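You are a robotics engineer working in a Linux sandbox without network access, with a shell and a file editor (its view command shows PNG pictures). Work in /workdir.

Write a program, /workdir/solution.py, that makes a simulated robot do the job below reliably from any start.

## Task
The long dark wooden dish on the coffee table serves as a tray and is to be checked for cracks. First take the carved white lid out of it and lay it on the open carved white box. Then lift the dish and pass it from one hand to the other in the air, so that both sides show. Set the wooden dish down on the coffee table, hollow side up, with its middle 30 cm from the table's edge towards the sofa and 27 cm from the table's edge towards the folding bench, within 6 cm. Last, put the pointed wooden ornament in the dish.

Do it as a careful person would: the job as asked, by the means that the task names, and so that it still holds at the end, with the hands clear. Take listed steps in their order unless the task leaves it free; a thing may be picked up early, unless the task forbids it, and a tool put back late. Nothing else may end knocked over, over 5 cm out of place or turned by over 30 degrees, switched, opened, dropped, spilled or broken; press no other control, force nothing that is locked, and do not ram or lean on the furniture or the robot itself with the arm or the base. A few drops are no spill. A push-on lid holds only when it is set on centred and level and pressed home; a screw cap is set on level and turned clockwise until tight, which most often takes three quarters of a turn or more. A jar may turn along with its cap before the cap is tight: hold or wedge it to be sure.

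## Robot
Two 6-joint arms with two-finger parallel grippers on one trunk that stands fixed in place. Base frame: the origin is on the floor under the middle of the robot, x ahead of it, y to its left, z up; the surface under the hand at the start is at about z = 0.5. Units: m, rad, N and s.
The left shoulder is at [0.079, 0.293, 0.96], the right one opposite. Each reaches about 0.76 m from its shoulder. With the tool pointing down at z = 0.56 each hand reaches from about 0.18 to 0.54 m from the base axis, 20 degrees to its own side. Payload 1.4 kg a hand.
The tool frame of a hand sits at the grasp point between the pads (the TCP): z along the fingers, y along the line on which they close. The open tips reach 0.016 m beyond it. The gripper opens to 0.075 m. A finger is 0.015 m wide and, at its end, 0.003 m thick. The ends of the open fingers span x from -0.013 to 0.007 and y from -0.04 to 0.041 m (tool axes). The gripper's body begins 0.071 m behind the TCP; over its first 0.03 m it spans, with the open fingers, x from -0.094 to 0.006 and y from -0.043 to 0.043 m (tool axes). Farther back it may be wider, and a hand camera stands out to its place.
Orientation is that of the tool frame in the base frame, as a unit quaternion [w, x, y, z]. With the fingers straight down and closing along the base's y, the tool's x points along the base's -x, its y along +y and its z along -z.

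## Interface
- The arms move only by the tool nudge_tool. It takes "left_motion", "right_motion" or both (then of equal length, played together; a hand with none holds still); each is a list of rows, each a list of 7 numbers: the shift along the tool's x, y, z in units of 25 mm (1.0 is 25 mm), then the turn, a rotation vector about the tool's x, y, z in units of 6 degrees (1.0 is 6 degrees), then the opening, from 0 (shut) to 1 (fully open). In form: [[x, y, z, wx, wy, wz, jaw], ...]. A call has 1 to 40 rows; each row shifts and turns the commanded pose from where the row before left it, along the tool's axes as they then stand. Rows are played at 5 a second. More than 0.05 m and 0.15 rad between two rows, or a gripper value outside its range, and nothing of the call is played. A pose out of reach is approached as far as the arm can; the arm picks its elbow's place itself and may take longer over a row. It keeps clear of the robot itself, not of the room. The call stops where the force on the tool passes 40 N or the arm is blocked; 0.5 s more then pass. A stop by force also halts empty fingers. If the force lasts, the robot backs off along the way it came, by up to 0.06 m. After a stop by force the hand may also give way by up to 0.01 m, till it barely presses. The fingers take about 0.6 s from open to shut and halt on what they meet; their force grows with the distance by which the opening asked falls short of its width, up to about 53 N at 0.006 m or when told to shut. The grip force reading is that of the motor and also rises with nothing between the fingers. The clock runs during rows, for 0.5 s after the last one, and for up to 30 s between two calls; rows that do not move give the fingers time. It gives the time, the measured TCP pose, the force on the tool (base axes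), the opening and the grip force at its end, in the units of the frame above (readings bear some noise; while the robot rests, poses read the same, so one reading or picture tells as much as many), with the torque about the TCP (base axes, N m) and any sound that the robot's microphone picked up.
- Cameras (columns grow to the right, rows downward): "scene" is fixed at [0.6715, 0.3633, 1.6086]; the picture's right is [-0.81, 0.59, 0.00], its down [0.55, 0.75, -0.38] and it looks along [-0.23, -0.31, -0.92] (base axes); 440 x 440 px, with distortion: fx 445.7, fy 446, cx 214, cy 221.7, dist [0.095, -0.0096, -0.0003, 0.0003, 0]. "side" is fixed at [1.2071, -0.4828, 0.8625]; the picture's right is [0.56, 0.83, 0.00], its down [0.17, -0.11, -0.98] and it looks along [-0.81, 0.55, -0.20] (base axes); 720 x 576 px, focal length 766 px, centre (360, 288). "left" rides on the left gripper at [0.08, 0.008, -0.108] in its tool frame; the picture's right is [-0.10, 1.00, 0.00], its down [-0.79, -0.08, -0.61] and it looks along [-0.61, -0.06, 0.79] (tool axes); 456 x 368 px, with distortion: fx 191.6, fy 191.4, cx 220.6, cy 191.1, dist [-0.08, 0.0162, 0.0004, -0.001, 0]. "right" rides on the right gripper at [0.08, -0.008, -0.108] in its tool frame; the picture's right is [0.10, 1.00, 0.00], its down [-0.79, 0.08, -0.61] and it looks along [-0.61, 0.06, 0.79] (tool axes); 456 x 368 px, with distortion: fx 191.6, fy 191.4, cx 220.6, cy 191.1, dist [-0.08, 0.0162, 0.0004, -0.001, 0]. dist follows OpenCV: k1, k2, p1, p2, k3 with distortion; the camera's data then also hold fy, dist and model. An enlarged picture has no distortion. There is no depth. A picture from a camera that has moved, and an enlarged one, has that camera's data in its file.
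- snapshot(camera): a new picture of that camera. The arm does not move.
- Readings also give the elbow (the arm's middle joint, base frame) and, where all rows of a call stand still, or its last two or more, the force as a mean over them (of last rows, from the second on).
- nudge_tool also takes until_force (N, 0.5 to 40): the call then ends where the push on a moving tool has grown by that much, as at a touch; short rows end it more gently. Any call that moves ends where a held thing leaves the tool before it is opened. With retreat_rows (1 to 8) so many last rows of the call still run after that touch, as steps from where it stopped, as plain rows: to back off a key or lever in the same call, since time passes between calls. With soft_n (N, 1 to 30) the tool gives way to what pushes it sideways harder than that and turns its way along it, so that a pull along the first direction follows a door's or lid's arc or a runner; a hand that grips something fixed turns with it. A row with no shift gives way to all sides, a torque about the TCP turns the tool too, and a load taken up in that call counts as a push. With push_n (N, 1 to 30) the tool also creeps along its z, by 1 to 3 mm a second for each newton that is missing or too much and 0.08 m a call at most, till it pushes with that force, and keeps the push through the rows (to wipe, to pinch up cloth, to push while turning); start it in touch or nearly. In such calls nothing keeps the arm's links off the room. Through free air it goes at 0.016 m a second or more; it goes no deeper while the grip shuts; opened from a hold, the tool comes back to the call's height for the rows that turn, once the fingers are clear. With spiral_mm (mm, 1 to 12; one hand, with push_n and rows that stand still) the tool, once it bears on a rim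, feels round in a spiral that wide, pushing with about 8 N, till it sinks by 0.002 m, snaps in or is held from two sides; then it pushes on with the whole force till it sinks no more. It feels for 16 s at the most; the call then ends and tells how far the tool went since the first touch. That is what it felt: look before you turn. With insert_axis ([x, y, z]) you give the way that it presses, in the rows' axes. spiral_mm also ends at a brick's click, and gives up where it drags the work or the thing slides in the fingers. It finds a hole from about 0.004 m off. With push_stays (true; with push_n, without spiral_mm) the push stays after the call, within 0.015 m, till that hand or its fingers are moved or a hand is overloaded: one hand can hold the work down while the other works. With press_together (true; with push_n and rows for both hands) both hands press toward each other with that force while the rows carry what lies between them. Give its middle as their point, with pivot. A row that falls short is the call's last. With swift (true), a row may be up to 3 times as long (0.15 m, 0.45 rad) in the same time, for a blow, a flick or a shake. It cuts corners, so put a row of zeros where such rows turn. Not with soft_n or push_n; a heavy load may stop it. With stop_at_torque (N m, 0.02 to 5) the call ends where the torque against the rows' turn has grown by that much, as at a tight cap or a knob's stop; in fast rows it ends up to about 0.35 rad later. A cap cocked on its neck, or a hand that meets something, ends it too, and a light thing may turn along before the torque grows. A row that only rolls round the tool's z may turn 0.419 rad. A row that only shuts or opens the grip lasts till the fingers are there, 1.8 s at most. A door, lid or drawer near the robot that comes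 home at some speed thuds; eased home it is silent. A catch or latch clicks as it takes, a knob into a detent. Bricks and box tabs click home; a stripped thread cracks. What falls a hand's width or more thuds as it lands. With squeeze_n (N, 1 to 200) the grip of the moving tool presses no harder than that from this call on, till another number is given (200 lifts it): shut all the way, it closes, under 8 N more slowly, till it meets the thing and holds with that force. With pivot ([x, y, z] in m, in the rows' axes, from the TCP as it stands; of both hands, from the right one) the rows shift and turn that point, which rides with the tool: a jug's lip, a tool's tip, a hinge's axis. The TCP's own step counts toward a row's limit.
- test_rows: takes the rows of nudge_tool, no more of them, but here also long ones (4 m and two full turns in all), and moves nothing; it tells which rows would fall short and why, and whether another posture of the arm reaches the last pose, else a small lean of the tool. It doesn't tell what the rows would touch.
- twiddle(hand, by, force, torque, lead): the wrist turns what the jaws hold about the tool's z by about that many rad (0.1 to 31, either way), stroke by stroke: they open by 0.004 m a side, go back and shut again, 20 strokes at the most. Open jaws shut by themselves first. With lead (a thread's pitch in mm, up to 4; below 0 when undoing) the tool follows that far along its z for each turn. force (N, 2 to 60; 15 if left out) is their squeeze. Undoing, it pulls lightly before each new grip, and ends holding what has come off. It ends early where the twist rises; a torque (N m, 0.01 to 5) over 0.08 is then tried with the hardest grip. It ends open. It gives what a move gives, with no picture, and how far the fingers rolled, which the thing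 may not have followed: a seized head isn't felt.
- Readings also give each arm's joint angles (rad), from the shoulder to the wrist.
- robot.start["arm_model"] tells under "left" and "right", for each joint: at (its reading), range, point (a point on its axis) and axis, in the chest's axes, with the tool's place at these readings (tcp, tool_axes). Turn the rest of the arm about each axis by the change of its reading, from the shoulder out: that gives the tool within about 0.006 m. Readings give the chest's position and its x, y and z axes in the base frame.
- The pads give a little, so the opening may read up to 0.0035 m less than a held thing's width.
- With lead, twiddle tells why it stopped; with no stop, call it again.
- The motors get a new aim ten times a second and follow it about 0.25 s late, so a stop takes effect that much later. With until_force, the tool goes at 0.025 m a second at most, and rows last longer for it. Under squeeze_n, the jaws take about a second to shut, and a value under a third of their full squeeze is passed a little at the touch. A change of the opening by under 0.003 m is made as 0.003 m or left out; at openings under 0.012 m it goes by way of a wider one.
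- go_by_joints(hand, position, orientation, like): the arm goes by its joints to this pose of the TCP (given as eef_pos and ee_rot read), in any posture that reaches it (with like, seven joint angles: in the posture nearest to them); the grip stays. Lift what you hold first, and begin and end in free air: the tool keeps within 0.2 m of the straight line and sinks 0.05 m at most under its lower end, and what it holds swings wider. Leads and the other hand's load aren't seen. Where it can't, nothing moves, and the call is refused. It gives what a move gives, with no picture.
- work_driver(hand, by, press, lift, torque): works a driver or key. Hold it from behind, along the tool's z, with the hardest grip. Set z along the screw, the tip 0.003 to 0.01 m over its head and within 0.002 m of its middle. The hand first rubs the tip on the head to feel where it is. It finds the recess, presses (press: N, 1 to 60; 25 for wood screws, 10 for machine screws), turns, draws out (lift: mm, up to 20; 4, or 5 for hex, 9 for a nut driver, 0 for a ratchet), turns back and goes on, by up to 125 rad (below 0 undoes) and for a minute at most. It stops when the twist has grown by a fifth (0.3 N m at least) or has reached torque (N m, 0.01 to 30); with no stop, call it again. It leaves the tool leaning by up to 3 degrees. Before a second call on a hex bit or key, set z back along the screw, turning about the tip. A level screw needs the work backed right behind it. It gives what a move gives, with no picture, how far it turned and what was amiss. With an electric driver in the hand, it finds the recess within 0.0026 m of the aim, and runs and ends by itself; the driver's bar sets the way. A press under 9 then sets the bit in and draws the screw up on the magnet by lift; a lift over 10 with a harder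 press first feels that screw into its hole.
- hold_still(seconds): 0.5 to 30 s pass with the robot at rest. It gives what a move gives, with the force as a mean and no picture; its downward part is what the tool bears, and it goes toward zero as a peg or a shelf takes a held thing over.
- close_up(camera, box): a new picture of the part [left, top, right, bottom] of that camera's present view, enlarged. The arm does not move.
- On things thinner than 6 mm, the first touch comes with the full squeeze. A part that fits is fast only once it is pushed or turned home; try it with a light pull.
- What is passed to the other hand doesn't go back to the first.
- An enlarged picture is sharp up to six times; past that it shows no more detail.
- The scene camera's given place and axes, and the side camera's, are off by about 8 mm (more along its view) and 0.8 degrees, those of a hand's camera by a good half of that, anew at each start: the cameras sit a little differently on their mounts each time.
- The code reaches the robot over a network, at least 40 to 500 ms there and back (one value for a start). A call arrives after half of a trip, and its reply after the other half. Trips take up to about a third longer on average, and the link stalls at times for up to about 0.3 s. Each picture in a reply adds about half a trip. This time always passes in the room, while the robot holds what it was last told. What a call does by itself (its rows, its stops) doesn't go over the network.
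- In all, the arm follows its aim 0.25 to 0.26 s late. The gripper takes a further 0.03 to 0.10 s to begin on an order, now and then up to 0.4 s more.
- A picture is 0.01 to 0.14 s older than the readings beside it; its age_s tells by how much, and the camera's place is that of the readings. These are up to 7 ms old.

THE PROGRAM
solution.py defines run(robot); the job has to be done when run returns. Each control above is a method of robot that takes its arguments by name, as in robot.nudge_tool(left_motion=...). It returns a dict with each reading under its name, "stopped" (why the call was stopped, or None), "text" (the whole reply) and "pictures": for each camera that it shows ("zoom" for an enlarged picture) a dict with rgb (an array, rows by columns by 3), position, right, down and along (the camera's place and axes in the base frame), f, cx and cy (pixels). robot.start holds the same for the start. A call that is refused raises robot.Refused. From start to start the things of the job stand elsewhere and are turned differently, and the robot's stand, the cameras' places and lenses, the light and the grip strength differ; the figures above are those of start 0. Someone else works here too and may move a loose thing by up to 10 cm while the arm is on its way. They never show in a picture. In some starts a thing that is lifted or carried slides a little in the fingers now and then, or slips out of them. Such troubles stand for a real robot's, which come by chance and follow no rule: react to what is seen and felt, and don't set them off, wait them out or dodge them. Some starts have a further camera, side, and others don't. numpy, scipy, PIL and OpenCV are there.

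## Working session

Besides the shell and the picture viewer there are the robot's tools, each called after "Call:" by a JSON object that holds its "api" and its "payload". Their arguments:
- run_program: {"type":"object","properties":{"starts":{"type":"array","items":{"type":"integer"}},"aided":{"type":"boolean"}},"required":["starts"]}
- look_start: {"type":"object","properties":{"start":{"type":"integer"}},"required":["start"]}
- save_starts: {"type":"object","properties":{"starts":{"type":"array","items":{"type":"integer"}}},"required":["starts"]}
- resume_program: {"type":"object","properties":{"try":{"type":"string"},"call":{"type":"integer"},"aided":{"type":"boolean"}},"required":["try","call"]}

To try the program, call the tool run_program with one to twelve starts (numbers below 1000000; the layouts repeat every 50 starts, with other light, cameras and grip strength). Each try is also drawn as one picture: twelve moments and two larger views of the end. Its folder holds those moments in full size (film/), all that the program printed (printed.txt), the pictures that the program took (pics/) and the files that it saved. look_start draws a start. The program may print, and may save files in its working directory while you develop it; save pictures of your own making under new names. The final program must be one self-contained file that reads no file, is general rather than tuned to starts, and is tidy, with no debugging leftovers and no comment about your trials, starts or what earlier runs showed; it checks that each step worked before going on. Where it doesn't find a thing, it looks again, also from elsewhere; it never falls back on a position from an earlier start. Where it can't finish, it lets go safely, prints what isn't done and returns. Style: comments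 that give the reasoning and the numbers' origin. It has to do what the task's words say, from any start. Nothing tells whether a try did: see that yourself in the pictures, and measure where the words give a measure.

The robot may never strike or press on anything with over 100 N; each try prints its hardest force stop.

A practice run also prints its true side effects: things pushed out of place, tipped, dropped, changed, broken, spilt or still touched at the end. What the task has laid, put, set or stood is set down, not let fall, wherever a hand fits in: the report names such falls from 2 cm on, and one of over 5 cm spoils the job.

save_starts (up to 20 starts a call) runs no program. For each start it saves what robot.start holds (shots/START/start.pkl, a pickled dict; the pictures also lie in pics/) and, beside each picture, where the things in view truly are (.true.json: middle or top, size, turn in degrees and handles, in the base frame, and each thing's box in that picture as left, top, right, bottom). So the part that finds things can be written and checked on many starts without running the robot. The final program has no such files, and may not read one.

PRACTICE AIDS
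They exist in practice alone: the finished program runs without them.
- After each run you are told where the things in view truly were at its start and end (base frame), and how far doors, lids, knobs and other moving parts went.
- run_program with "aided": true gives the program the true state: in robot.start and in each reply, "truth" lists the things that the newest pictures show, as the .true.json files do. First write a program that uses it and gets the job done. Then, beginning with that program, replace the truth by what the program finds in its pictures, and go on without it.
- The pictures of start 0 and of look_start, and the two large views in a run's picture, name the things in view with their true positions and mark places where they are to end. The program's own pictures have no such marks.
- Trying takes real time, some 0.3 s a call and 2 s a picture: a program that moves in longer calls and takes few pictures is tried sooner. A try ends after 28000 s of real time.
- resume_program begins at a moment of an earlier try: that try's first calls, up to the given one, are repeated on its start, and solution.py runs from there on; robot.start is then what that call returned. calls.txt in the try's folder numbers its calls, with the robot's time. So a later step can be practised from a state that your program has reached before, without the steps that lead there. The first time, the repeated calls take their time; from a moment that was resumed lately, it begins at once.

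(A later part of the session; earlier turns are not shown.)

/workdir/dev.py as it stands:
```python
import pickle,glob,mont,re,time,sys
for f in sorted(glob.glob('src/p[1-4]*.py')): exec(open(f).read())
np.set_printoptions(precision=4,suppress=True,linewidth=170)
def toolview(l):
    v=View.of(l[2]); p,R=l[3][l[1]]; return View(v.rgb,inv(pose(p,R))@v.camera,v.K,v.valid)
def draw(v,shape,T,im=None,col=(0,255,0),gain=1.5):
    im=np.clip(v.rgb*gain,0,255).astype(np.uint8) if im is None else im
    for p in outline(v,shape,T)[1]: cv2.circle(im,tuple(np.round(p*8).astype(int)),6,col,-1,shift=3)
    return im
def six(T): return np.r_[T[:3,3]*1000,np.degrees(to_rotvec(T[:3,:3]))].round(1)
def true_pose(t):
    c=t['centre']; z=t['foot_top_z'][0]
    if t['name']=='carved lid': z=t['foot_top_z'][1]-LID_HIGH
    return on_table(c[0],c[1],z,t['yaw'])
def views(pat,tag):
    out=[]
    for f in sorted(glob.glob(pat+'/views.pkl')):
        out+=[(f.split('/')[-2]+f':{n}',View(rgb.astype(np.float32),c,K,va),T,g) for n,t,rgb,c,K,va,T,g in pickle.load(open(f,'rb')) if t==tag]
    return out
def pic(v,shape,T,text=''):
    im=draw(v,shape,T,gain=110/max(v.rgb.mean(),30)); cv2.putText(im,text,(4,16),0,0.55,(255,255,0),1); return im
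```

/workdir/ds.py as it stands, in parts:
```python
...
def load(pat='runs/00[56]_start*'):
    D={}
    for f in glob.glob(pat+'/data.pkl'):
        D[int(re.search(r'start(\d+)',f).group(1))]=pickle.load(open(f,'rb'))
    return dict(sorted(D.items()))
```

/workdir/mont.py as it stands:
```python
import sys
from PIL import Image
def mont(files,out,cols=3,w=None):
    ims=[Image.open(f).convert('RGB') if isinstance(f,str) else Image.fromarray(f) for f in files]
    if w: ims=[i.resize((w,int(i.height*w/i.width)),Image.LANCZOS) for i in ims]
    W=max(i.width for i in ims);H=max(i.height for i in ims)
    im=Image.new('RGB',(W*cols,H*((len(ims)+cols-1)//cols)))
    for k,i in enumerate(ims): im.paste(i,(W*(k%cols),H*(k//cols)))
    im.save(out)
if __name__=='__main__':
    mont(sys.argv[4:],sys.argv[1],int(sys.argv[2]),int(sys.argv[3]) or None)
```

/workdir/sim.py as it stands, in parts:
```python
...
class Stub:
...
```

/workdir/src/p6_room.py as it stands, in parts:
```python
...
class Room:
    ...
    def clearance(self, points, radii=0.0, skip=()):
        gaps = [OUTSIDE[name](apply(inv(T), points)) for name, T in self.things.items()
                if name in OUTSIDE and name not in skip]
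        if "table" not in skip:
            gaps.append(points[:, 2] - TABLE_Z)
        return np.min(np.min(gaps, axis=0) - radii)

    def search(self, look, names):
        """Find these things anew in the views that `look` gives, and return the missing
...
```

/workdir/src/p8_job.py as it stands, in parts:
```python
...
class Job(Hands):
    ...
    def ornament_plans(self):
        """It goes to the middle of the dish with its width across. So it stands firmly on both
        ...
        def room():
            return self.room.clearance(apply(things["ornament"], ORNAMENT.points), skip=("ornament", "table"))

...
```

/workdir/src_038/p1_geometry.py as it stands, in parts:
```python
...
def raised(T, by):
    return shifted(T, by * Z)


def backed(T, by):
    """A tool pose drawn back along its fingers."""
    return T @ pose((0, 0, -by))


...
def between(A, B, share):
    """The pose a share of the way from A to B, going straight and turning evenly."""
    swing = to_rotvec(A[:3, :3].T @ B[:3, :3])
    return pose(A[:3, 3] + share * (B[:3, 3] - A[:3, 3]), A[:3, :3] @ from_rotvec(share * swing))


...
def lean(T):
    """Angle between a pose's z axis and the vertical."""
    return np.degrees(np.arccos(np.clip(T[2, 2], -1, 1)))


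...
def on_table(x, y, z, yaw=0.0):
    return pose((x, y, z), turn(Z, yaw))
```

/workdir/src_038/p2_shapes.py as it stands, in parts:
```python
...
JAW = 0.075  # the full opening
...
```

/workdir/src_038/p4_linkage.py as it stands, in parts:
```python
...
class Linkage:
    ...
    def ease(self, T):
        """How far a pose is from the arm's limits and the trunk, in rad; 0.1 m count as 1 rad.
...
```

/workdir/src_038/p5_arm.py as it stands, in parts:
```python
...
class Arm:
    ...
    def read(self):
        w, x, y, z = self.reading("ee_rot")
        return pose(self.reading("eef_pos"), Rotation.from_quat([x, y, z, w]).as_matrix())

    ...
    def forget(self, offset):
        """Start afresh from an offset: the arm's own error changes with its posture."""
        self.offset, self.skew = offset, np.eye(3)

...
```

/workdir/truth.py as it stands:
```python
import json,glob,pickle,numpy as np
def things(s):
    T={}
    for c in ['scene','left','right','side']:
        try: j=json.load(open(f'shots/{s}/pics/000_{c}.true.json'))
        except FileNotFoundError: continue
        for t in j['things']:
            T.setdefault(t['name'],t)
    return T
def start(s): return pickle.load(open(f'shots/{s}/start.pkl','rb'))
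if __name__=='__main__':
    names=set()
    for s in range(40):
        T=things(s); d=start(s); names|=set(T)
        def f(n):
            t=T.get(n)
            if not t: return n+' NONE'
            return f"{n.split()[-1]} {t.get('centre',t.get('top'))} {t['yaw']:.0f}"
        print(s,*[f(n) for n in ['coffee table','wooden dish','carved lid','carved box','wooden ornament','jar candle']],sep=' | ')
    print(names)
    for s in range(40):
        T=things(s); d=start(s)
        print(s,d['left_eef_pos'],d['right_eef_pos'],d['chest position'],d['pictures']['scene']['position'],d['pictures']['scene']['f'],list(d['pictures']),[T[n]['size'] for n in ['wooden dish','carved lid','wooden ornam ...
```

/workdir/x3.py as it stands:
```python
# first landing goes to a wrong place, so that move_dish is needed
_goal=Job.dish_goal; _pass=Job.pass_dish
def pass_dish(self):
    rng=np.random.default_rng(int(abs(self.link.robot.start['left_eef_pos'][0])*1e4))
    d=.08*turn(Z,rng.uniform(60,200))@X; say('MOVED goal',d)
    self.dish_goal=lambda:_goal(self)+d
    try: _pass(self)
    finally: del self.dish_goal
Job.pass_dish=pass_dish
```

Call:
{"api": "run_program", "payload": {"starts": [270,275,279,283,286]}}

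```text
start 270: the program ran to its end; ended at 282 s after 157 calls; force stops 0; side effects: long dish is still touched; picture: runs/049_start270/film.png
truly, at the start (base frame, m): carved lid middle [0.495, -0.125, 0.535], turned -90.0 degrees; carved box middle [0.395, 0.101, 0.541], turned -79.0 degrees; wooden dish middle [0.495, -0.125, 0.546], turned -120.0 degrees; coffee table top [0.42, 0.38, 0.5], turned -90.0 degrees; wooden ornament middle [0.449, 0.271, 0.571], turned 101.0 degrees; glass lid middle [0.364, -0.03, 0.628], turned -90.0 degrees; jar candle middle [0.364, -0.03, 0.562], turned 148.0 degrees; glass coaster middle [0.397, 0.101, 0.526], turned -80.0 degrees; glass coaster middle [0.397, 0.102, 0.521], turned -81.0 degrees; glass coaster middle [0.397, 0.101, 0.516], turned -80.0 degrees; glass coaster middle [0.397, 0.102, 0.511], turned -82.0 degrees; coaster stand middle [0.397, 0.102, 0.523], turned -81.0 degrees
truly, at the end (base frame, m): carved lid middle [0.395, 0.099, 0.557], turned -80.0 degrees; carved box middle [0.395, 0.097, 0.541], turned -78.0 degrees; wooden dish middle [0.438, 0.421, 0.647], turned -127.0 degrees; coffee table top [0.42, 0.38, 0.5], turned -90.0 degrees; wooden ornament middle [0.449, 0.27, 0.571], turned 101.0 degrees; glass coaster middle [0.397, 0.101, 0.526], turned -80.0 degrees; glass coaster middle [0.397, 0.102, 0.521], turned -81.0 degrees; glass coaster middle [0.397, 0.101, 0.516], turned -80.0 degrees; coaster stand middle [0.397, 0.102, 0.523], turned -81.0 degrees; glass coaster middle [0.397, 0.102, 0.511], turned -82.0 degrees
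Setback: the left hand missed the dish
Setback: the left arm was stopped: out of reach
Setback: the left arm has no free way
Setback: the left arm has no free way
Setback: the left arm has no free way
Setback: the left arm has no free way
Setback: the left arm has no free way
Setback: the left arm has no free way
Setback: the left arm has no free way
Setback: the left arm has no free way
Setback: the left arm has no free way
Setback: the left arm has no free way
Setback: the left arm has no free way
Setback: the left arm has no free way
Not done: the dish is not at its place; the ornament is not in the dish

start 275: the program ran to its end; ended at 416 s after 232 calls; force stops 0; side effects: none; picture: runs/049_start275/film.png
truly, at the start (base frame, m): carved lid middle [0.545, -0.225, 0.535], turned -90.0 degrees; carved box middle [0.445, 0.001, 0.541], turned -79.0 degrees; wooden dish middle [0.545, -0.225, 0.546], turned -120.0 degrees; coffee table top [0.47, 0.28, 0.5], turned -90.0 degrees; wooden ornament middle [0.678, 0.071, 0.571], turned 82.0 degrees; glass lid middle [0.414, -0.13, 0.628], turned -90.0 degrees; jar candle middle [0.414, -0.13, 0.562], turned 148.0 degrees; glass coaster middle [0.447, 0.001, 0.526], turned -80.0 degrees; glass coaster middle [0.447, 0.002, 0.521], turned -81.0 degrees; glass coaster middle [0.447, 0.001, 0.516], turned -80.0 degrees; glass coaster middle [0.447, 0.002, 0.511], turned -82.0 degrees; coaster stand middle [0.447, 0.002, 0.523], turned -81.0 degrees
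truly, at the end (base frame, m): carved lid middle [0.444, -0.009, 0.556], turned -83.0 degrees; carved box middle [0.444, -0.009, 0.541], turned -84.0 degrees; wooden dish middle [0.444, 0.261, 0.546], turned -87.0 degrees; coffee table top [0.47, 0.28, 0.5], turned -90.0 degrees; wooden ornament middle [0.668, 0.079, 0.571], turned 57.0 degrees
Setback: the left arm was stopped: stopped in row 6 (left hand): the held thing left the tool; the commanded pose is now the measured one
Setback: the left arm has no free way
Setback: the left arm has no free way
Setback: the left arm has no free way
Setback: the left arm has no free way
Setback: the left arm has no free way
Setback: the left arm has no free way
Setback: the left arm has no free way
Setback: the left arm has no free way
Setback: the left arm has no free way
Setback: the left arm has no free way
Not done: the dish is not at its place; the ornament is not in the dish

start 279: the program ran to its end; ended at 291 s after 166 calls; force stops 0; side effects: none; picture: runs/049_start279/film.png
truly, at the start (base frame, m): carved lid middle [0.495, -0.125, 0.535], turned -90.0 degrees; carved box middle [0.395, 0.101, 0.541], turned -79.0 degrees; wooden dish middle [0.495, -0.125, 0.546], turned -120.0 degrees; coffee table top [0.42, 0.38, 0.5], turned -90.0 degrees; wooden ornament middle [0.627, 0.197, 0.571], turned 41.0 degrees; glass lid middle [0.364, -0.03, 0.628], turned -90.0 degrees; glass coaster middle [0.397, 0.101, 0.526], turned -80.0 degrees; glass coaster middle [0.397, 0.102, 0.521], turned -81.0 degrees; glass coaster middle [0.397, 0.101, 0.516], turned -80.0 degrees; glass coaster middle [0.397, 0.102, 0.511], turned -82.0 degrees; coaster stand middle [0.397, 0.102,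 0.523], turned -81.0 degrees; jar candle middle [0.364, -0.03, 0.562], turned 148.0 degrees
truly, at the end (base frame, m): carved lid middle [0.392, 0.101, 0.558], turned -79.0 degrees; carved box middle [0.395, 0.101, 0.541], turned -79.0 degrees; wooden dish middle [0.437, 0.372, 0.546], turned -131.0 degrees; coffee table top [0.42, 0.38, 0.5], turned -90.0 degrees; wooden ornament middle [0.44, 0.369, 0.6], turned -43.0 degrees
Done.

start 283: the program ran to its end; ended at 329 s after 173 calls; force stops 0; side effects: none; picture: runs/049_start283/film.png
truly, at the start (base frame, m): carved lid middle [0.545, -0.175, 0.535], turned -90.0 degrees; carved box middle [0.445, 0.051, 0.541], turned -79.0 degrees; wooden dish middle [0.545, -0.175, 0.546], turned -120.0 degrees; coffee table top [0.47, 0.33, 0.5], turned -90.0 degrees; wooden ornament middle [0.673, 0.119, 0.571], turned 71.0 degrees; glass lid middle [0.414, -0.08, 0.628], turned -90.0 degrees; jar candle middle [0.414, -0.08, 0.562], turned 148.0 degrees; glass coaster middle [0.447, 0.051, 0.526], turned -80.0 degrees; glass coaster middle [0.447, 0.052, 0.521], turned -81.0 degrees; glass coaster middle [0.447, 0.051, 0.516], turned -80.0 degrees; glass coaster middle [0.447, 0.052, 0.511], turned -82.0 degrees; coaster stand middle [0.447, 0.052, 0.523], turned -81.0 degrees
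truly, at the end (base frame, m): carved lid middle [0.444, 0.048, 0.557], turned -79.0 degrees; carved box middle [0.443, 0.048, 0.541], turned -81.0 degrees; wooden dish middle [0.492, 0.319, 0.546], turned -132.0 degrees; coffee table top [0.47, 0.33, 0.5], turned -90.0 degrees; wooden ornament middle [0.491, 0.32, 0.6], turned 136.0 degrees
Done.

start 286: the program ran to its end; ended at 347 s after 187 calls; force stops 0; side effects: none; picture: runs/049_start286/film.png
truly, at the start (base frame, m): carved lid middle [0.495, -0.275, 0.535], turned -90.0 degrees; carved box middle [0.395, -0.049, 0.541], turned -79.0 degrees; wooden dish middle [0.495, -0.275, 0.546], turned -120.0 degrees; coffee table top [0.42, 0.23, 0.5], turned -90.0 degrees; wooden ornament middle [0.59, 0.055, 0.571], turned 62.0 degrees; glass lid middle [0.364, -0.18, 0.628], turned -90.0 degrees; glass coaster middle [0.397, -0.049, 0.526], turned -80.0 degrees; glass coaster middle [0.397, -0.048, 0.521], turned -81.0 degrees; jar candle middle [0.364, -0.18, 0.562], turned 148.0 degrees; glass coaster middle [0.397, -0.049, 0.516], turned -80.0 degrees; glass coaster middle [0.397, -0.048, 0.511], turned -82.0 degrees; coaster stand middle [0.397, -0.048, 0.523], turned -81.0 degrees
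truly, at the end (base frame, m): carved lid middle [0.395, -0.052, 0.557], turned -79.0 degrees; carved box middle [0.395, -0.049, 0.541], turned -79.0 degrees; wooden dish middle [0.43, 0.226, 0.546], turned -143.0 degrees; coffee table top [0.42, 0.23, 0.5], turned -90.0 degrees; wooden ornament middle [0.428, 0.228, 0.6], turned 128.0 degrees
Setback: the right arm was stopped: stopped in row 9 (right hand): the held thing left the tool; the commanded pose is now the measured one
Done.
```

```bash
cd /workdir; f(){ sed -E 's/ +/ /g; s/\[ /[/g' | grep -v -E "lower|settle|^\[[0-9]*\] (candle|lid|box|dish|ornament) (again )?\[" | cut -c1-200; }; sed -n '/STEP pass_dish/,$p' runs/049_start275/dbg.txt | f | head -75
```

```text
[41] STEP pass_dish
[41] MOVED goal [0.0075 0.0796 0. ]
[41] plan score 0.66
[41] plan score 0.17
[41] dish plan [-189.1 4.4 66.8 89.3 76. 44.6] meet [580. -120. 730. 50.] second [-5.3 47.3] place [504.4 363.8] 70 8
[42] plan score 0.06
[42] right travel False 0 0
[44] right sees dish [-2.2 3.7 0.4] [-11.9 -19.5 -26.1] 0.48
[44] offset [4.3 5.9 9. ] skew [-4.1 -1.2 -0.8]
[46] right sees dish [0.4 -0.2 -0.5] [2.9 -1.5 0.5] 0.44
[46] offset [3.5 6.7 10.2] skew [-3.7 -0.7 -1.1]
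[49] gap 0.0063 52.3
[51] right holds [15.7 6.7 11.4 1.2 -4. 7.2] 0.67 0.0063
[51] plan score 0.04
[51] right travel True 0.04 0
[54] right holds [-0.9 -2.8 -7.6 0.7 -6.1 8.5] 0.84 0.0059
[56] plan score 0.06
[56] left travel False 0 0
[58] left sees dish [2. -2.8 -2.2] [-4.7 -18.3 20. ] 0.74
[58] offset [12.1 11.5 -19.9] skew [0.1 -1.2 -3.9]
[60] left sees dish [0.8 0.2 0.5] [3.9 3.5 -3.3] 0.78
[60] offset [8.6 9.2 -17.8] skew [0.9 -0.6 -4. ]
[63] gap 0.0095 52.6
[66] plan score 0.04
[66] right travel False 0.04 0
[69] left holds [-4.2 -3.8 -5.1 4.8 0.7 2.8] 0.74 0.0088
[69] plan score 0.29
[69] show [454.4 313.8 705.1 0. 0. 50. ] 95
[69] plan score 0.05
[69] left travel True 0 0
[73] left holds [-0.1 -7.9 14.7 1.9 3.2 5.8] 0.87 0.0073
[73] plan score 0.04
[73] left travel True 0 0
[75] left holds [2.2 -0.7 0.6 0.8 -1.9 1.3] 0.91 0.0073
[92] plan score 0.06
[92] left travel False 0.04 0
[98] room box [450. 8. 529.] 10 | candle [415. -119. 500.] 5 | ornament [684. 76. 499.] 81 | lid [450. 8. 556.] 10 | dish [497. 352. 500.] 67 | 
[98] STEP move_dish
[98] plan score 0.09
[99] plan score 0.08
[99] left travel False 0 0
[101] left sees dish [-0.4 -1.8 -0.1] [-2.6 -3. 10.4] 0.74
[101] offset [13.1 -5.3 -7.4] skew [-1.6 0.5 -0.8]
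[103] left sees dish [0.3 -0.2 0.1] [2.2 -2.4 -1.4] 0.67
[103] offset [11.4 -2.5 -6.5] skew [-1.6 0.7 -1.2]
[106] gap 0.0066 51.7
[108] left holds [-0. 2.8 -0.9 4.3 1.3 -2.4] 0.88 0.0066
[108] plan score 0.03
[108] left travel True 0 0
[110] left holds [0.3 0.7 -4.6 0.3 -0.2 0.5] 0.91 0.0066
[128] plan score 0.05
[128] left travel False 0.04 0
[134] room box [450. 8. 529.] 10 | candle [415. -119. 500.] 5 | ornament [684. 76. 499.] 81 | lid [450. 8. 556.] 10 | dish [484. 277. 500.] 63 | 
[134] STEP put_ornament
[134] plan score 0.2
[134] ornament plan left tilt 65 (0.055, 0.069)
[135] plan score 0.04
[135] left travel False 0 0.04
[138] left sees ornament [-4. -1.8 -2.2] [7.3 -28. 11.6] 0.85
[138] left sees ornament [-5.8 1.5 -2.7] [-1. -31.2 12.9] 0.51
[138] offset [1.1 8. -5.1] skew [-3.5 2.5 2.4]
[140] left sees ornament [0.1 0.6 0. ] [-1.5 3.4 -1.1] 0.80
[140] offset [1.5 4.8 -4.6] skew [-3.5 1.8 2.4]
[144] gap 0.0644 52.3
[145] STOPPED stopped in row 6 (left hand): the held thing left the tool; the commanded pose is now the measured one
[145] SETBACK the left arm was stopped: stopped in row 6 (left hand): the held thing left the tool; the commanded pose is now the measured one 
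[147] plan score 0.05
[147] left travel False 0 0
[152] room box [450. 8. 529.] 10 | candle [415. -119. 500.] 5 | lid [453. -6. 556.] 5 | dish [451. 269. 500.] 93 | ornament [675. 85. 499.] 57 | 
[152] STEP lay_lid
[152] plan score 0.37
[153] plan score 0.04
[153] left travel False 0 0
[155] left sees lid [-2.9 0.4 0.8] [-2.9 -30.3 2.8] 0.88
[155] offset [9.3 22.9 -2.8] skew [-0. 0. -0.]
```

View /workdir/runs/049_start275/film.png

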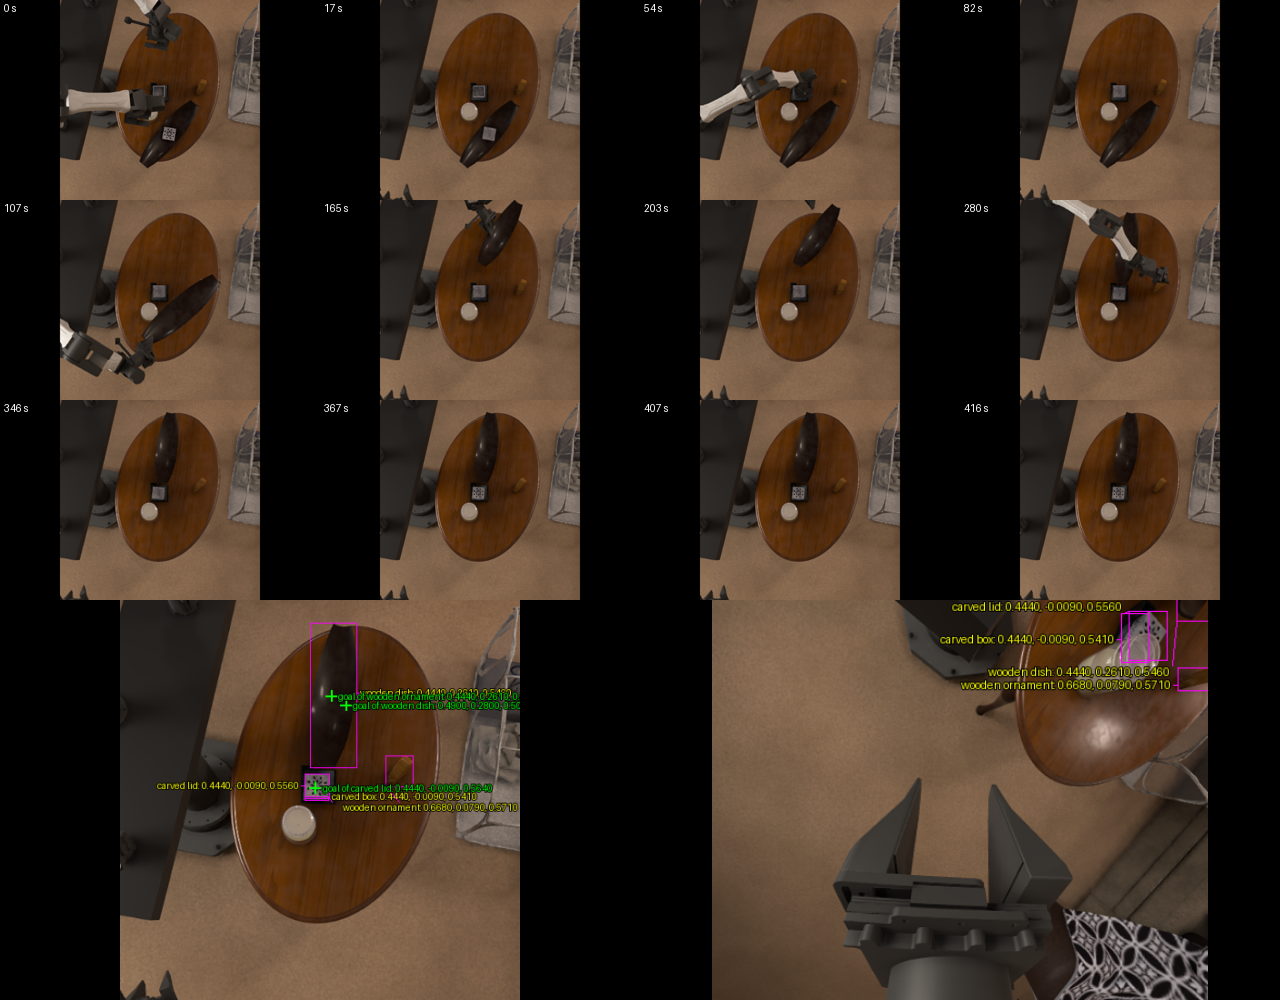

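```bash
cd /workdir; python - <<'E'
import pickle,numpy as np
L=pickle.load(open('runs/049_start275/rec.pkl','rb'))
for i in range(126,149):
    n,k,r=L[i]
    if n=='nudge_tool': print(i,r['time'],len(list(k.values())[0]),r['left_eef_pos'],r['left_wrist_force'],r['left_finger_gap'],'elbow',r['left_elbow'],[l for l in r['text'].splitlines() if 'ound' in l])
    else: print(i,n,k.get('camera'))
E
f(){ sed -E 's/ +/ /g; s/\[ /[/g' | grep -v -E "lower|settle|^\[[0-9]*\] (candle|lid|box|dish|ornament) (again )?\[" | cut -c1-200; }; sed -n '/\[155\]/,$p' runs/049_start275/dbg.txt | f | head -32; python mont.py v/m.png 2 600 runs/049_start275/film/07* runs/049_start275/d138_ornament.jpg
```

```text
126 240.2 1 [0.4789, 0.3564, 0.5442] [1.2, 0.9, -1.9] 0.0119 elbow [0.3031, 0.439, 0.912] []
127 241.4 1 [0.4766, 0.3543, 0.5436] [2.0, 1.7, -5.5] 0.0217 elbow [0.3031, 0.439, 0.912] []
128 245.2 15 [0.4352, 0.4002, 0.5791] [1.8, 0.5, -3.7] 0.0217 elbow [0.281, 0.4779, 0.9519] []
129 246.8 4 [0.4383, 0.4021, 0.6255] [2.7, 2.1, -3.7] 0.0217 elbow [0.279, 0.4759, 0.996] []
130 250.8 15 [0.2018, 0.5591, 0.8845] [2.8, 3.7, -0.8] 0.0217 elbow [0.1451, 0.4549, 1.172] []
131 snapshot scene
132 close_up scene
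133 close_up scene
134 close_up scene
135 257.3 1 [0.2014, 0.5594, 0.8847] [1.1, 0.7, -1.5] 0.0745 elbow [0.1451, 0.4549, 1.172] []
136 263.6 27 [0.566, 0.1077, 0.6735] [1.6, 0.3, 0.7] 0.0745 elbow [0.3011, 0.1881, 1.0561] []
137 265.2 4 [0.567, 0.1031, 0.6238] [-1.3, 1.6, 3.0] 0.0745 elbow [0.312, 0.1811, 1.01] []
138 close_up left
139 268.3 5 [0.6186, 0.0804, 0.6107] [-5.6, 2.5, 6.8] 0.0745 elbow [0.32, 0.1861, 0.97] []
140 close_up left
141 270.8 4 [0.6265, 0.0809, 0.6091] [-4.4, 0.6, 5.3] 0.0745 elbow [0.3212, 0.1879, 0.9649] []
142 272.0 2 [0.63, 0.0825, 0.6091] [-4.1, 0.4, 5.9] 0.0745 elbow [0.321, 0.189, 0.9629] []
143 275.1 11 [0.6689, 0.0761, 0.5804] [-6.3, 2.3, 5.7] 0.0745 elbow [0.3181, 0.1961, 0.9059] []
144 276.7 1 [0.6696, 0.077, 0.5804] [-5.1, 1.6, 5.3] 0.0644 elbow [0.3181, 0.1969, 0.9051] []
145 280.0 6 [0.6907, 0.0722, 0.6583] [0.0, -0.2, -1.6] 0.0 elbow [0.3239, 0.1952, 0.9579] []
146 281.0 1 [0.6906, 0.0722, 0.6582] [0.1, -0.5, -0.8] 0.0 elbow [0.3239, 0.1952, 0.9579] []
147 285.1 16 [0.6206, 0.0841, 0.6735] [2.1, 0.2, -2.5] 0.0 elbow [0.3138, 0.189, 1.0198] []
148 291.9 30 [0.2023, 0.5527, 0.8821] [3.0, 2.7, -0.2] 0.0 elbow [0.1449, 0.4499, 1.1759] []
[155] left sees lid [-2.9 0.4 0.8] [-2.9 -30.3 2.8] 0.88
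[155] offset [9.3 22.9 -2.8] skew [-0. 0. -0.]
[155] plan score 0.44
[155] lid tilt 27 lean 3
[157] left sees lid [-0.4 0.4 0. ] [-0.3 1.3 -2.1] 0.80
[157] offset [9.6 21.6 -0.7] skew [-0. 0. -0.]
[163] at lid [-0.6 0.5 1.5 -0.3 -0.2 0.2] [0.0006 -0.0013 -0.0011]
[164] gap 0.0672 52.0
[166] left holds [2.4 -0.2 -2. 0.4 0. -0.2] 0.74 0.0672
[166] plan score 0.03
[166] left travel True 0.04 0
[169] left sees box [-3.7 -0.1 -3.1] [-1.3 -13.7 4.1] 0.76
[169] offset [10.4 28. -4. ] skew [-1.8 3.6 -2.6]
[171] left holds [0.1 -0. -0.2 0.1 0.1 -0. ] 0.77 0.0672
[171] height 0.005
[173] at seat [0.8 -1.3 4.6 -0.3 -0.1 -0.1]
[176] plan score 0.05
[176] left travel False 0.04 0
[182] room box [450. 8. 529.] 10 | candle [415. -119. 500.] 5 | dish [451. 269. 500.] 93 | ornament [675. 85. 500.] 57 | lid [448. -4. 556.] 6 | 
[182] STEP move_dish
[182] plan score 0.04
[183] SETBACK the left arm has no free way 
[187] room box [448. -4. 529.] 6 | candle [415. -119. 500.] 5 | ornament [675. 85. 499.] 57 | lid [449. -4. 556.] 6 | dish [451. 270. 500.] 93 | 
[187] STEP move_dish
[187] plan score 0.04
[188] SETBACK the left arm has no free way 
[192] room box [449. -4. 529.] 6 | candle [415. -119. 500.] 5 | ornament [675. 85. 499.] 57 | lid [449. -4. 556.] 6 | dish [451. 269. 500.] 93 | 
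[192] STEP move_dish
[192] plan score 0.04
[193] SETBACK the left arm has no free way 
[197] room box [449. -4. 529.] 6 | candle [415. -119. 500.] 5 | ornament [675. 85. 499.] 57 | lid [449. -4. 556.] 6 | dish [451. 270. 500.] 93 | 
[197] STEP move_dish
```

View /workdir/v/m.png

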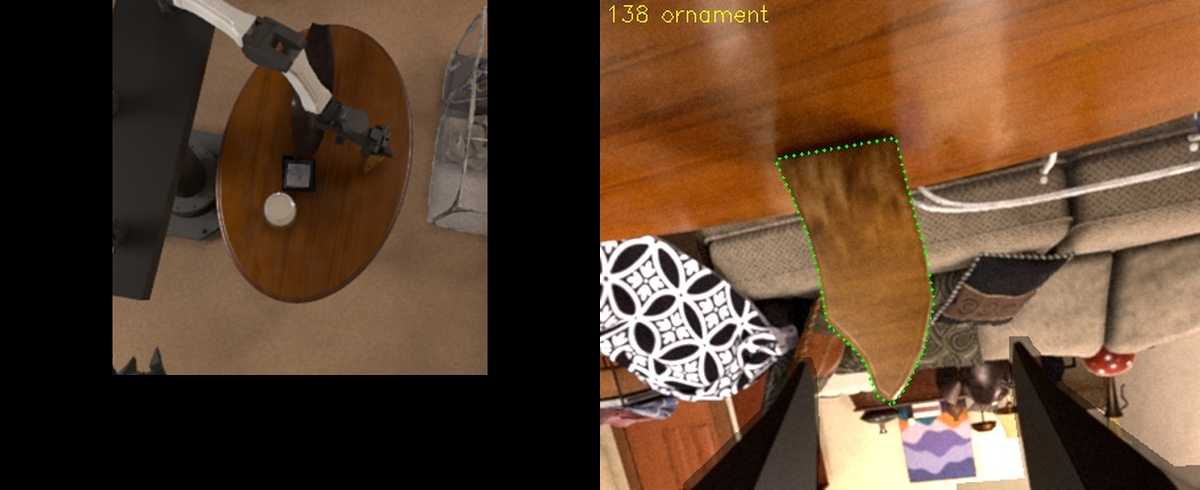

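```bash
cd /workdir && cat t10.py sim.py; f(){ sed -E 's/ +/ /g; s/\[ /[/g' | grep -v -E "lower|settle|^\[[0-9]*\] (candle|lid|box|dish|ornament) (again )?\[" | cut -c1-200; }; sed -n '/STEP move_dish/,$p' runs/049_start270/dbg.txt | f | head -34; grep "dish plan" runs/049_start270/dbg.txt
```

```text
import sim
from sim import *
from multiprocessing import Pool
sim.side_view=lambda *a:None
def one(st):
    j=job_at(st); t0=time.time(); out=[]
    if 'ornament' not in j.room.things: return f'{st} -'
    sim.say=lambda *a: out.append(' '.join(map(str,a)))
    try:
        a,_,g,seat=j.plan_lid(j.arms,range(4)); out.append(f'lid {180-lean(g):.0f}')
        first,meeting,second,place=j.plan_pass(j.right,j.left)
        out.append(f'meet {six(meeting)[:3].round()} {heading(meeting):.0f} x {second[0,3]*1000:.0f} yaw {heading(place)%180:.0f} roll {lean(place):.0f}')
        d=j.room.things.pop('dish'); j.left.load=Load('dish',inv(second)); j.travel=lambda *a:None; j.left.move=lambda *a:None; j.check_load=lambda *a:None
        j.show_underside(j.left,place); out[-1]=out[-1].split()[-1]
        j.room.things['dish']=levelled(place,.5); a,g,gap,p=best_of(j.ornament_plans(),'orn'); out.append(f'{a.name[0]} {gap[1]} t{180-lean(g):.0f}')
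    except Setback as e: out.append('FAIL '+str(e))
    return f"{st} {j.dish_goal()[:2].round(2)} {(j.room.things['ornament'][:2,3]-j.dish_goal()[:2]).round(2)} "+re.sub(r' +',' ','|'.join(out).replace('plan score','').replace('. ',' ').replace('.]',']'))+f' {time.time()-t0:.0f}s'
with Pool(4) as p:
    for l in p.map(one,[int(a) for a in sys.argv[1:]]): print(l)
# planning without the robot: Job on a stub with true poses
from dev import *
import truth
for f in sorted(glob.glob('src/p[5-9]*.py')): exec(open(f).read())
def say(*a): print(*a)
def show(*a): pass
class Stub:
    def __init__(s,st): s.start=truth.start(st)
def job_at(st):
    j=Job(Stub(st)); T=truth.things(st); top=T['coffee table']['top']; j.room.table=on_table(top[0]+.021,top[1]-.2,.5)
    j.room.things={'dish':on_table(top[0]+.075,top[1]-.505,.5,60),'lid':on_table(top[0]+.075,top[1]-.505,.533),'box':on_table(top[0]-.025,top[1]-.279,.529,11),'candle':on_table(top[0]-.056,top[1]-.41,.5)}
    if 'wooden ornament' in T: j.room.things['ornament']=true_pose(T['wooden ornament'])
    return j
[105] STEP move_dish
[105] plan score 0.03
[106] plan score 0.08
[106] left travel False 0 0
[108] left sees dish [1.3 -1.4 -0.3] [5.6 -7.5 -4. ] 0.62
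[108] offset [0.2 -27. 6.3] skew [-0.9 0.3 -1.7]
[110] left sees dish [-1.5 2.4 1.3] [-2.1 10. -9.5] 0.49
[110] offset [0.3 -36.1 12. ] skew [0.9 0.9 0.7]
[113] gap 0.0 42.8
[114] SETBACK the left hand missed the dish 
[115] plan score 0.04
[115] left travel False 0.04 0
[121] room box [393. 78. 529.] 10 | candle [362. -48. 500.] -3 | ornament [447. 250. 500.] 100 | lid [393. 78. 556.] 10 | dish [434. 404. 500.] 57 | 
[121] STEP move_dish
[121] plan score 0.03
[122] plan score 0.08
[122] left travel False 0 0
[124] left sees dish [1.3 -0.5 -0.1] [-1.8 -12.5 -0.7] 0.55
[124] offset [5.5 -21.7 1.2] skew [-0.1 0.4 -1.4]
[126] left sees dish [-1.1 -1. -1.4] [-5.9 -3.6 5.9] 0.40
[126] offset [11.7 -21.3 -2.7] skew [-1.4 -1.2 -1.1]
[129] gap 0.0068 55.8
[131] left holds [-1.8 3.3 5.5 -8.8 -0. 0.4] 0.89 0.0065
[131] plan score 0.04
[131] left travel True 0.26 0.13
[132] SETBACK the left arm was stopped: out of reach 
[133] SETBACK the left arm has no free way 
[134] SETBACK the left arm has no free way 
[135] SETBACK the left arm has no free way 
[136] SETBACK the left arm has no free way 
[137] SETBACK the left arm has no free way 
[138] SETBACK the left arm has no free way 
[139] SETBACK the left arm has no free way 
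[140] SETBACK the left arm has no free way 
[45] dish plan [-190.2    5.    67.2   85.9   85.9   56.8] meet [ 580. -120.  730.   70.] second [20.7 44.9] place [424.6 429.1] 50 8
```

```bash
cd /workdir && cat > t55.py <<'E'
# clearance of the chosen ornament plan along its approach, from the logged room states
import sim
from sim import *
from multiprocessing import Pool
def rooms(d):
    txt=open(d+'/dbg.txt').read(); m=re.search(r'room ([^\n]*)\n\[\d+\] STEP put_ornament',txt)
    if not m: return None
    th={}
    for n,p,yaw in re.findall(r'(\w+) \[([^]]*)\] (-?\d+)',m.group(1)): th[n]=on_table(*(np.array(p.split(),float)/1000),float(yaw))
    off=re.findall(r'sees box.*\n.*offset \[([^]]*)\]',txt)
    return th,np.array(off[-1].split(),float)/1000*(1,1,0)
def one(d):
    r=rooms(d)
    if not r: return None
    sim.say=lambda *a:None
    j=Job(Stub(0)); j.room.things=r[0]
    for a in j.arms: a.forget(r[1])
    plans=sorted(j.ornament_plans(),key=lambda p:-p[0])
    if not plans: return (0,d[5:],'NONE')
    s,arm,grip,gaps,place=plans[0]; tool=r[0]['ornament']@grip; put=place@grip
    look=sim.look_out(tool) if hasattr(sim,'look_out') else backed(tool,.11)
    c=[j.clearance(arm,T,JAW,('ornament',))*1000 for T in (tool,backed(tool,.03),backed(tool,.06),between(backed(tool,.06),look,.5),look)]
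    p=[j.clearance(arm,T,JAW,('ornament',))*1000 for T in (put,backed(put,.035),backed(put,.07))]
    return (min(c),d[5:],f'{s:.2f} tilt {180-lean(grip):.0f} {gaps[1]} ease {min(arm.ease(tool),arm.ease(raised(tool,.08))):.2f} {arm.ease(put):.2f} pick {np.round(c)} put {np.round(p)}')
if __name__=='__main__':
    with Pool(2) as p: R=[r for r in p.map(one,sorted(sum((glob.glob(a) for a in sys.argv[1:]),[]))) if r]
    R.sort(); print(len(R),np.percentile([r[0] for r in R],[5,20,50]).round())
    for r in R[:14]: print(*r[1:])
    print('lowest scores',sorted((r[2][:4],r[1]) for r in R)[:8])
E
time python t55.py 'runs/02[8]_*' 'runs/03[2478]_*' 'runs/04[89]_*'
```

```text
68 [22. 31. 54.]
049_start275 0.06 tilt 65 0.069 ease 0.07 0.40 pick [29. 22. 12.  8.  9.] put [13. 13. 12.]
048_start253 0.54 tilt 56 0.069 ease 0.61 0.60 pick [18. 28. 36. 49. 61.] put [35. 42. 45.]
037_start153 0.58 tilt 56 0.069 ease 0.62 0.60 pick [20. 30. 38. 51. 63.] put [35. 42. 45.]
028_start3 0.59 tilt 56 0.069 ease 0.62 0.66 pick [21. 29. 39. 54. 67.] put [35. 42. 45.]
038_start211 1.00 tilt 63 0.035 ease 0.40 0.57 pick [27. 23. 29. 40. 52.] put [ 88. 107. 110.]
037_start175 0.24 tilt 65 0.069 ease 0.18 0.55 pick [34. 24. 27. 25. 26.] put [13. 13. 12.]
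038_start214 1.00 tilt 63 0.035 ease 0.44 0.61 pick [24. 45. 60. 70. 77.] put [ 88. 107. 117.]
037_start156 0.59 tilt 56 0.069 ease 0.58 0.55 pick [25. 25. 30. 33. 39.] put [35. 42. 45.]
034_start106 0.58 tilt 56 0.069 ease 0.58 0.56 pick [26. 28. 31. 40. 57.] put [35. 42. 45.]
048_start256 0.59 tilt 56 0.069 ease 0.59 0.54 pick [26. 26. 30. 34. 43.] put [35. 42. 45.]
034_start125 0.25 tilt 62 0.069 ease 0.19 0.24 pick [30. 27. 36. 49. 63.] put [20. 23. 22.]
038_start229 0.79 tilt 70 0.035 ease 0.33 0.43 pick [47. 41. 31. 28. 28.] put [ 73.  89. 101.]
037_start186 0.59 tilt 56 0.069 ease 0.56 0.70 pick [31. 39. 50. 67. 83.] put [35. 42. 45.]
037_start179 0.78 tilt 70 0.035 ease 0.32 0.44 pick [47. 41. 31. 31. 32.] put [ 73.  89. 101.]
lowest scores [('0.06', '049_start275'), ('0.24', '037_start175'), ('0.25', '034_start125'), ('0.44', '049_start283'), ('0.49', '034_start133'), ('0.50', '037_start183'), ('0.54', '048_start253'), ('0.58', '034_start106')]
real	0m4.862s
user	0m9.037s
sys	0m0.220s
```

```bash
cd /workdir && tail -12 runs/049_start270/dbg.txt | cut -c1-120; python - <<'E'
import pickle,numpy as np
from sim import *
L=pickle.load(open('runs/049_start270/rec.pkl','rb'))
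j=Job(Stub(0)); a=j.left
for i in list(range(127,134))+list(range(140,len(L),3)):
    n,k,r=L[i]
    if n=='nudge_tool':
        j.link.readings=r
        print(i,len(list(k.values())[0]),r['left_eef_pos'],r['left_wrist_force'],r['left_joint angles'],round(a.linkage.ease(a.read),2),[l[:230] for l in r['text'].splitlines() if 'reach' in l])
print(a.linkage.limits.T, a.read[:3,:3].round(2))
E
```

```text
[146]    lower 0.6827 0.0 [0.2, -0.8, -2.7]
[147]    lower 0.6794 0.0007 [0.5, -0.3, -1.1]
[148]    lower 0.6735 0.0 [-0.9, 1.8, 0.3]
[149]    lower 0.6675 0.0 [-0.2, 0.5, 0.7]
[150]    lower 0.6618 0.0 [0.3, -0.5, 0.7]
[151]    lower 0.6551 0.0 [0.4, -0.7, -0.6]
[152]    lower 0.6511 0.0 [-1.2, 0.5, 0.2]
[153]    lower 0.6452 0.0 [-0.1, 0.6, -1.0]
[154]    lower 0.6407 0.0 [-0.6, 1.3, -0.2]
[155]    lower 0.6349 0.0 [-0.5, 1.1, -0.6]
[156]    lower 0.6309 0.0 [-1.1, 1.5, -1.0]
[157] end time [281.9]
127 4 [0.3289, 0.4402, 0.5456] [-0.1, 0.0, 2.1] [-1.058, 1.794, 0.0, 1.787, -1.016, 0.337, 0.593] 0.26 []
128 10 [0.3686, 0.4255, 0.532] [-1.1, 1.1, 2.1] [-0.906, 1.904, 0.0, 1.662, -1.278, 0.426, 0.906] 0.16 []
129 1 [0.3693, 0.4264, 0.5319] [0.3, 1.6, 0.2] [-0.906, 1.904, 0.0, 1.66, -1.285, 0.429, 0.908] 0.15 []
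130 9 [0.3663, 0.4234, 0.5948] [1.9, -3.1, -9.9] [-0.913, 1.731, 0.0, 1.934, -1.478, 0.421, 1.019] 0.06 []
132 16 [0.3603, 0.4197, 0.6933] [1.6, -1.9, -7.7] [-0.923, 1.361, 0.0, 2.318, -1.482, 0.408, 1.021] -0.06 ["left hand out of reach, approached as far as the arm can: row 7 (row 7: the arm would meet the robot's body; short by 0.007 m and 0.0 rad)"]
133 1 [0.3603, 0.4198, 0.6932] [0.8, -2.1, -6.5] [-0.925, 1.361, 0.0, 2.318, -1.482, 0.408, 1.021] -0.06 []
140 1 [0.3603, 0.4201, 0.6934] [2.2, -2.2, -5.6] [-0.925, 1.36, 0.0, 2.318, -1.482, 0.407, 1.021] -0.06 []
143 1 [0.3603, 0.4202, 0.6935] [1.0, -1.5, -5.9] [-0.925, 1.36, 0.0, 2.318, -1.48, 0.407, 1.021] -0.06 []
146 3 [0.3608, 0.4202, 0.6854] [0.2, -0.8, -2.7] [-0.925, 1.396, 0.0, 2.29, -1.494, 0.407, 1.023] -0.02 []
149 3 [0.3604, 0.4208, 0.6702] [-0.2, 0.5, 0.7] [-0.927, 1.457, 0.0, 2.238, -1.506, 0.407, 1.025] 0.03 []
152 3 [0.3621, 0.4221, 0.6538] [-1.2, 0.5, 0.2] [-0.925, 1.518, 0.0, 2.173, -1.504, 0.407, 1.018] 0.03 []
155 3 [0.3616, 0.4235, 0.6376] [-0.5, 1.1, -0.6] [-0.929, 1.58, 0.0, 2.112, -1.506, 0.405, 1.012] 0.03 []
[[-2.5831 -1.5359  0.0349 -1.5359  0.0349 -2.0595]
 [ 3.0194  2.0595  3.0543  1.5359  3.1067  2.0595]] [[-0.3  -0.22  0.93]
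 [-0.95  0.05 -0.29]
 [ 0.02 -0.97 -0.23]]
```

```bash
cd /workdir && python - <<'E'
import re,numpy as np
T={'048_start250':(487,385,490,380),'048_start251':(432,326,440,330),'048_start253':(449,273,440,280),'048_start256':(440,324,440,330),'048_start258':(487,358,490,380),'048_start260':(433,275,440,280),'048_start262':(426,276,440,280),'048_start265':(427,317,440,330),'049_start275':(444,261,490,280),'049_start279':(437,372,440,380),'049_start283':(492,319,490,330),'049_start286':(430,226,440,230)}
for k,t in T.items():
    s=open(f'runs/{k}/dbg.txt').read()
    tb=np.array(re.search(r'table \[([^]]*)\]',s).group(1).split(),float); a=np.radians(tb[5])
    goal=tb[:2]+200*np.array([-np.sin(a),np.cos(a)])
    d=np.array(re.findall(r'room.*dish \[([^]]*)\]',s)[-1].split(),float)[:2]
    print(k,(d-goal).round(),np.subtract(t[:2],t[2:]),'err',(d-goal-np.subtract(t[:2],t[2:])).round())
E
```

```text
048_start250 [-4.  6.] [-3  5] err [-1.  1.]
048_start251 [-6.  2.] [-8 -4] err [2. 6.]
048_start253 [-4. -6.] [ 9 -7] err [-13.   1.]
048_start256 [-1. -1.] [ 0 -6] err [-1.  5.]
048_start258 [ -5. -20.] [ -3 -22] err [-2.  2.]
048_start260 [-10.  -6.] [-7 -5] err [-3. -1.]
048_start262 [-15.  -0.] [-14  -4] err [-1.  4.]
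048_start265 [-10.  -7.] [-13 -13] err [3. 6.]
049_start275 [-46. -15.] [-46 -19] err [0. 4.]
049_start279 [-2. -3.] [-3 -8] err [1. 5.]
049_start283 [ 1. -3.] [  2 -11] err [-1.  8.]
049_start286 [-8. -0.] [-10  -4] err [2. 4.]
```

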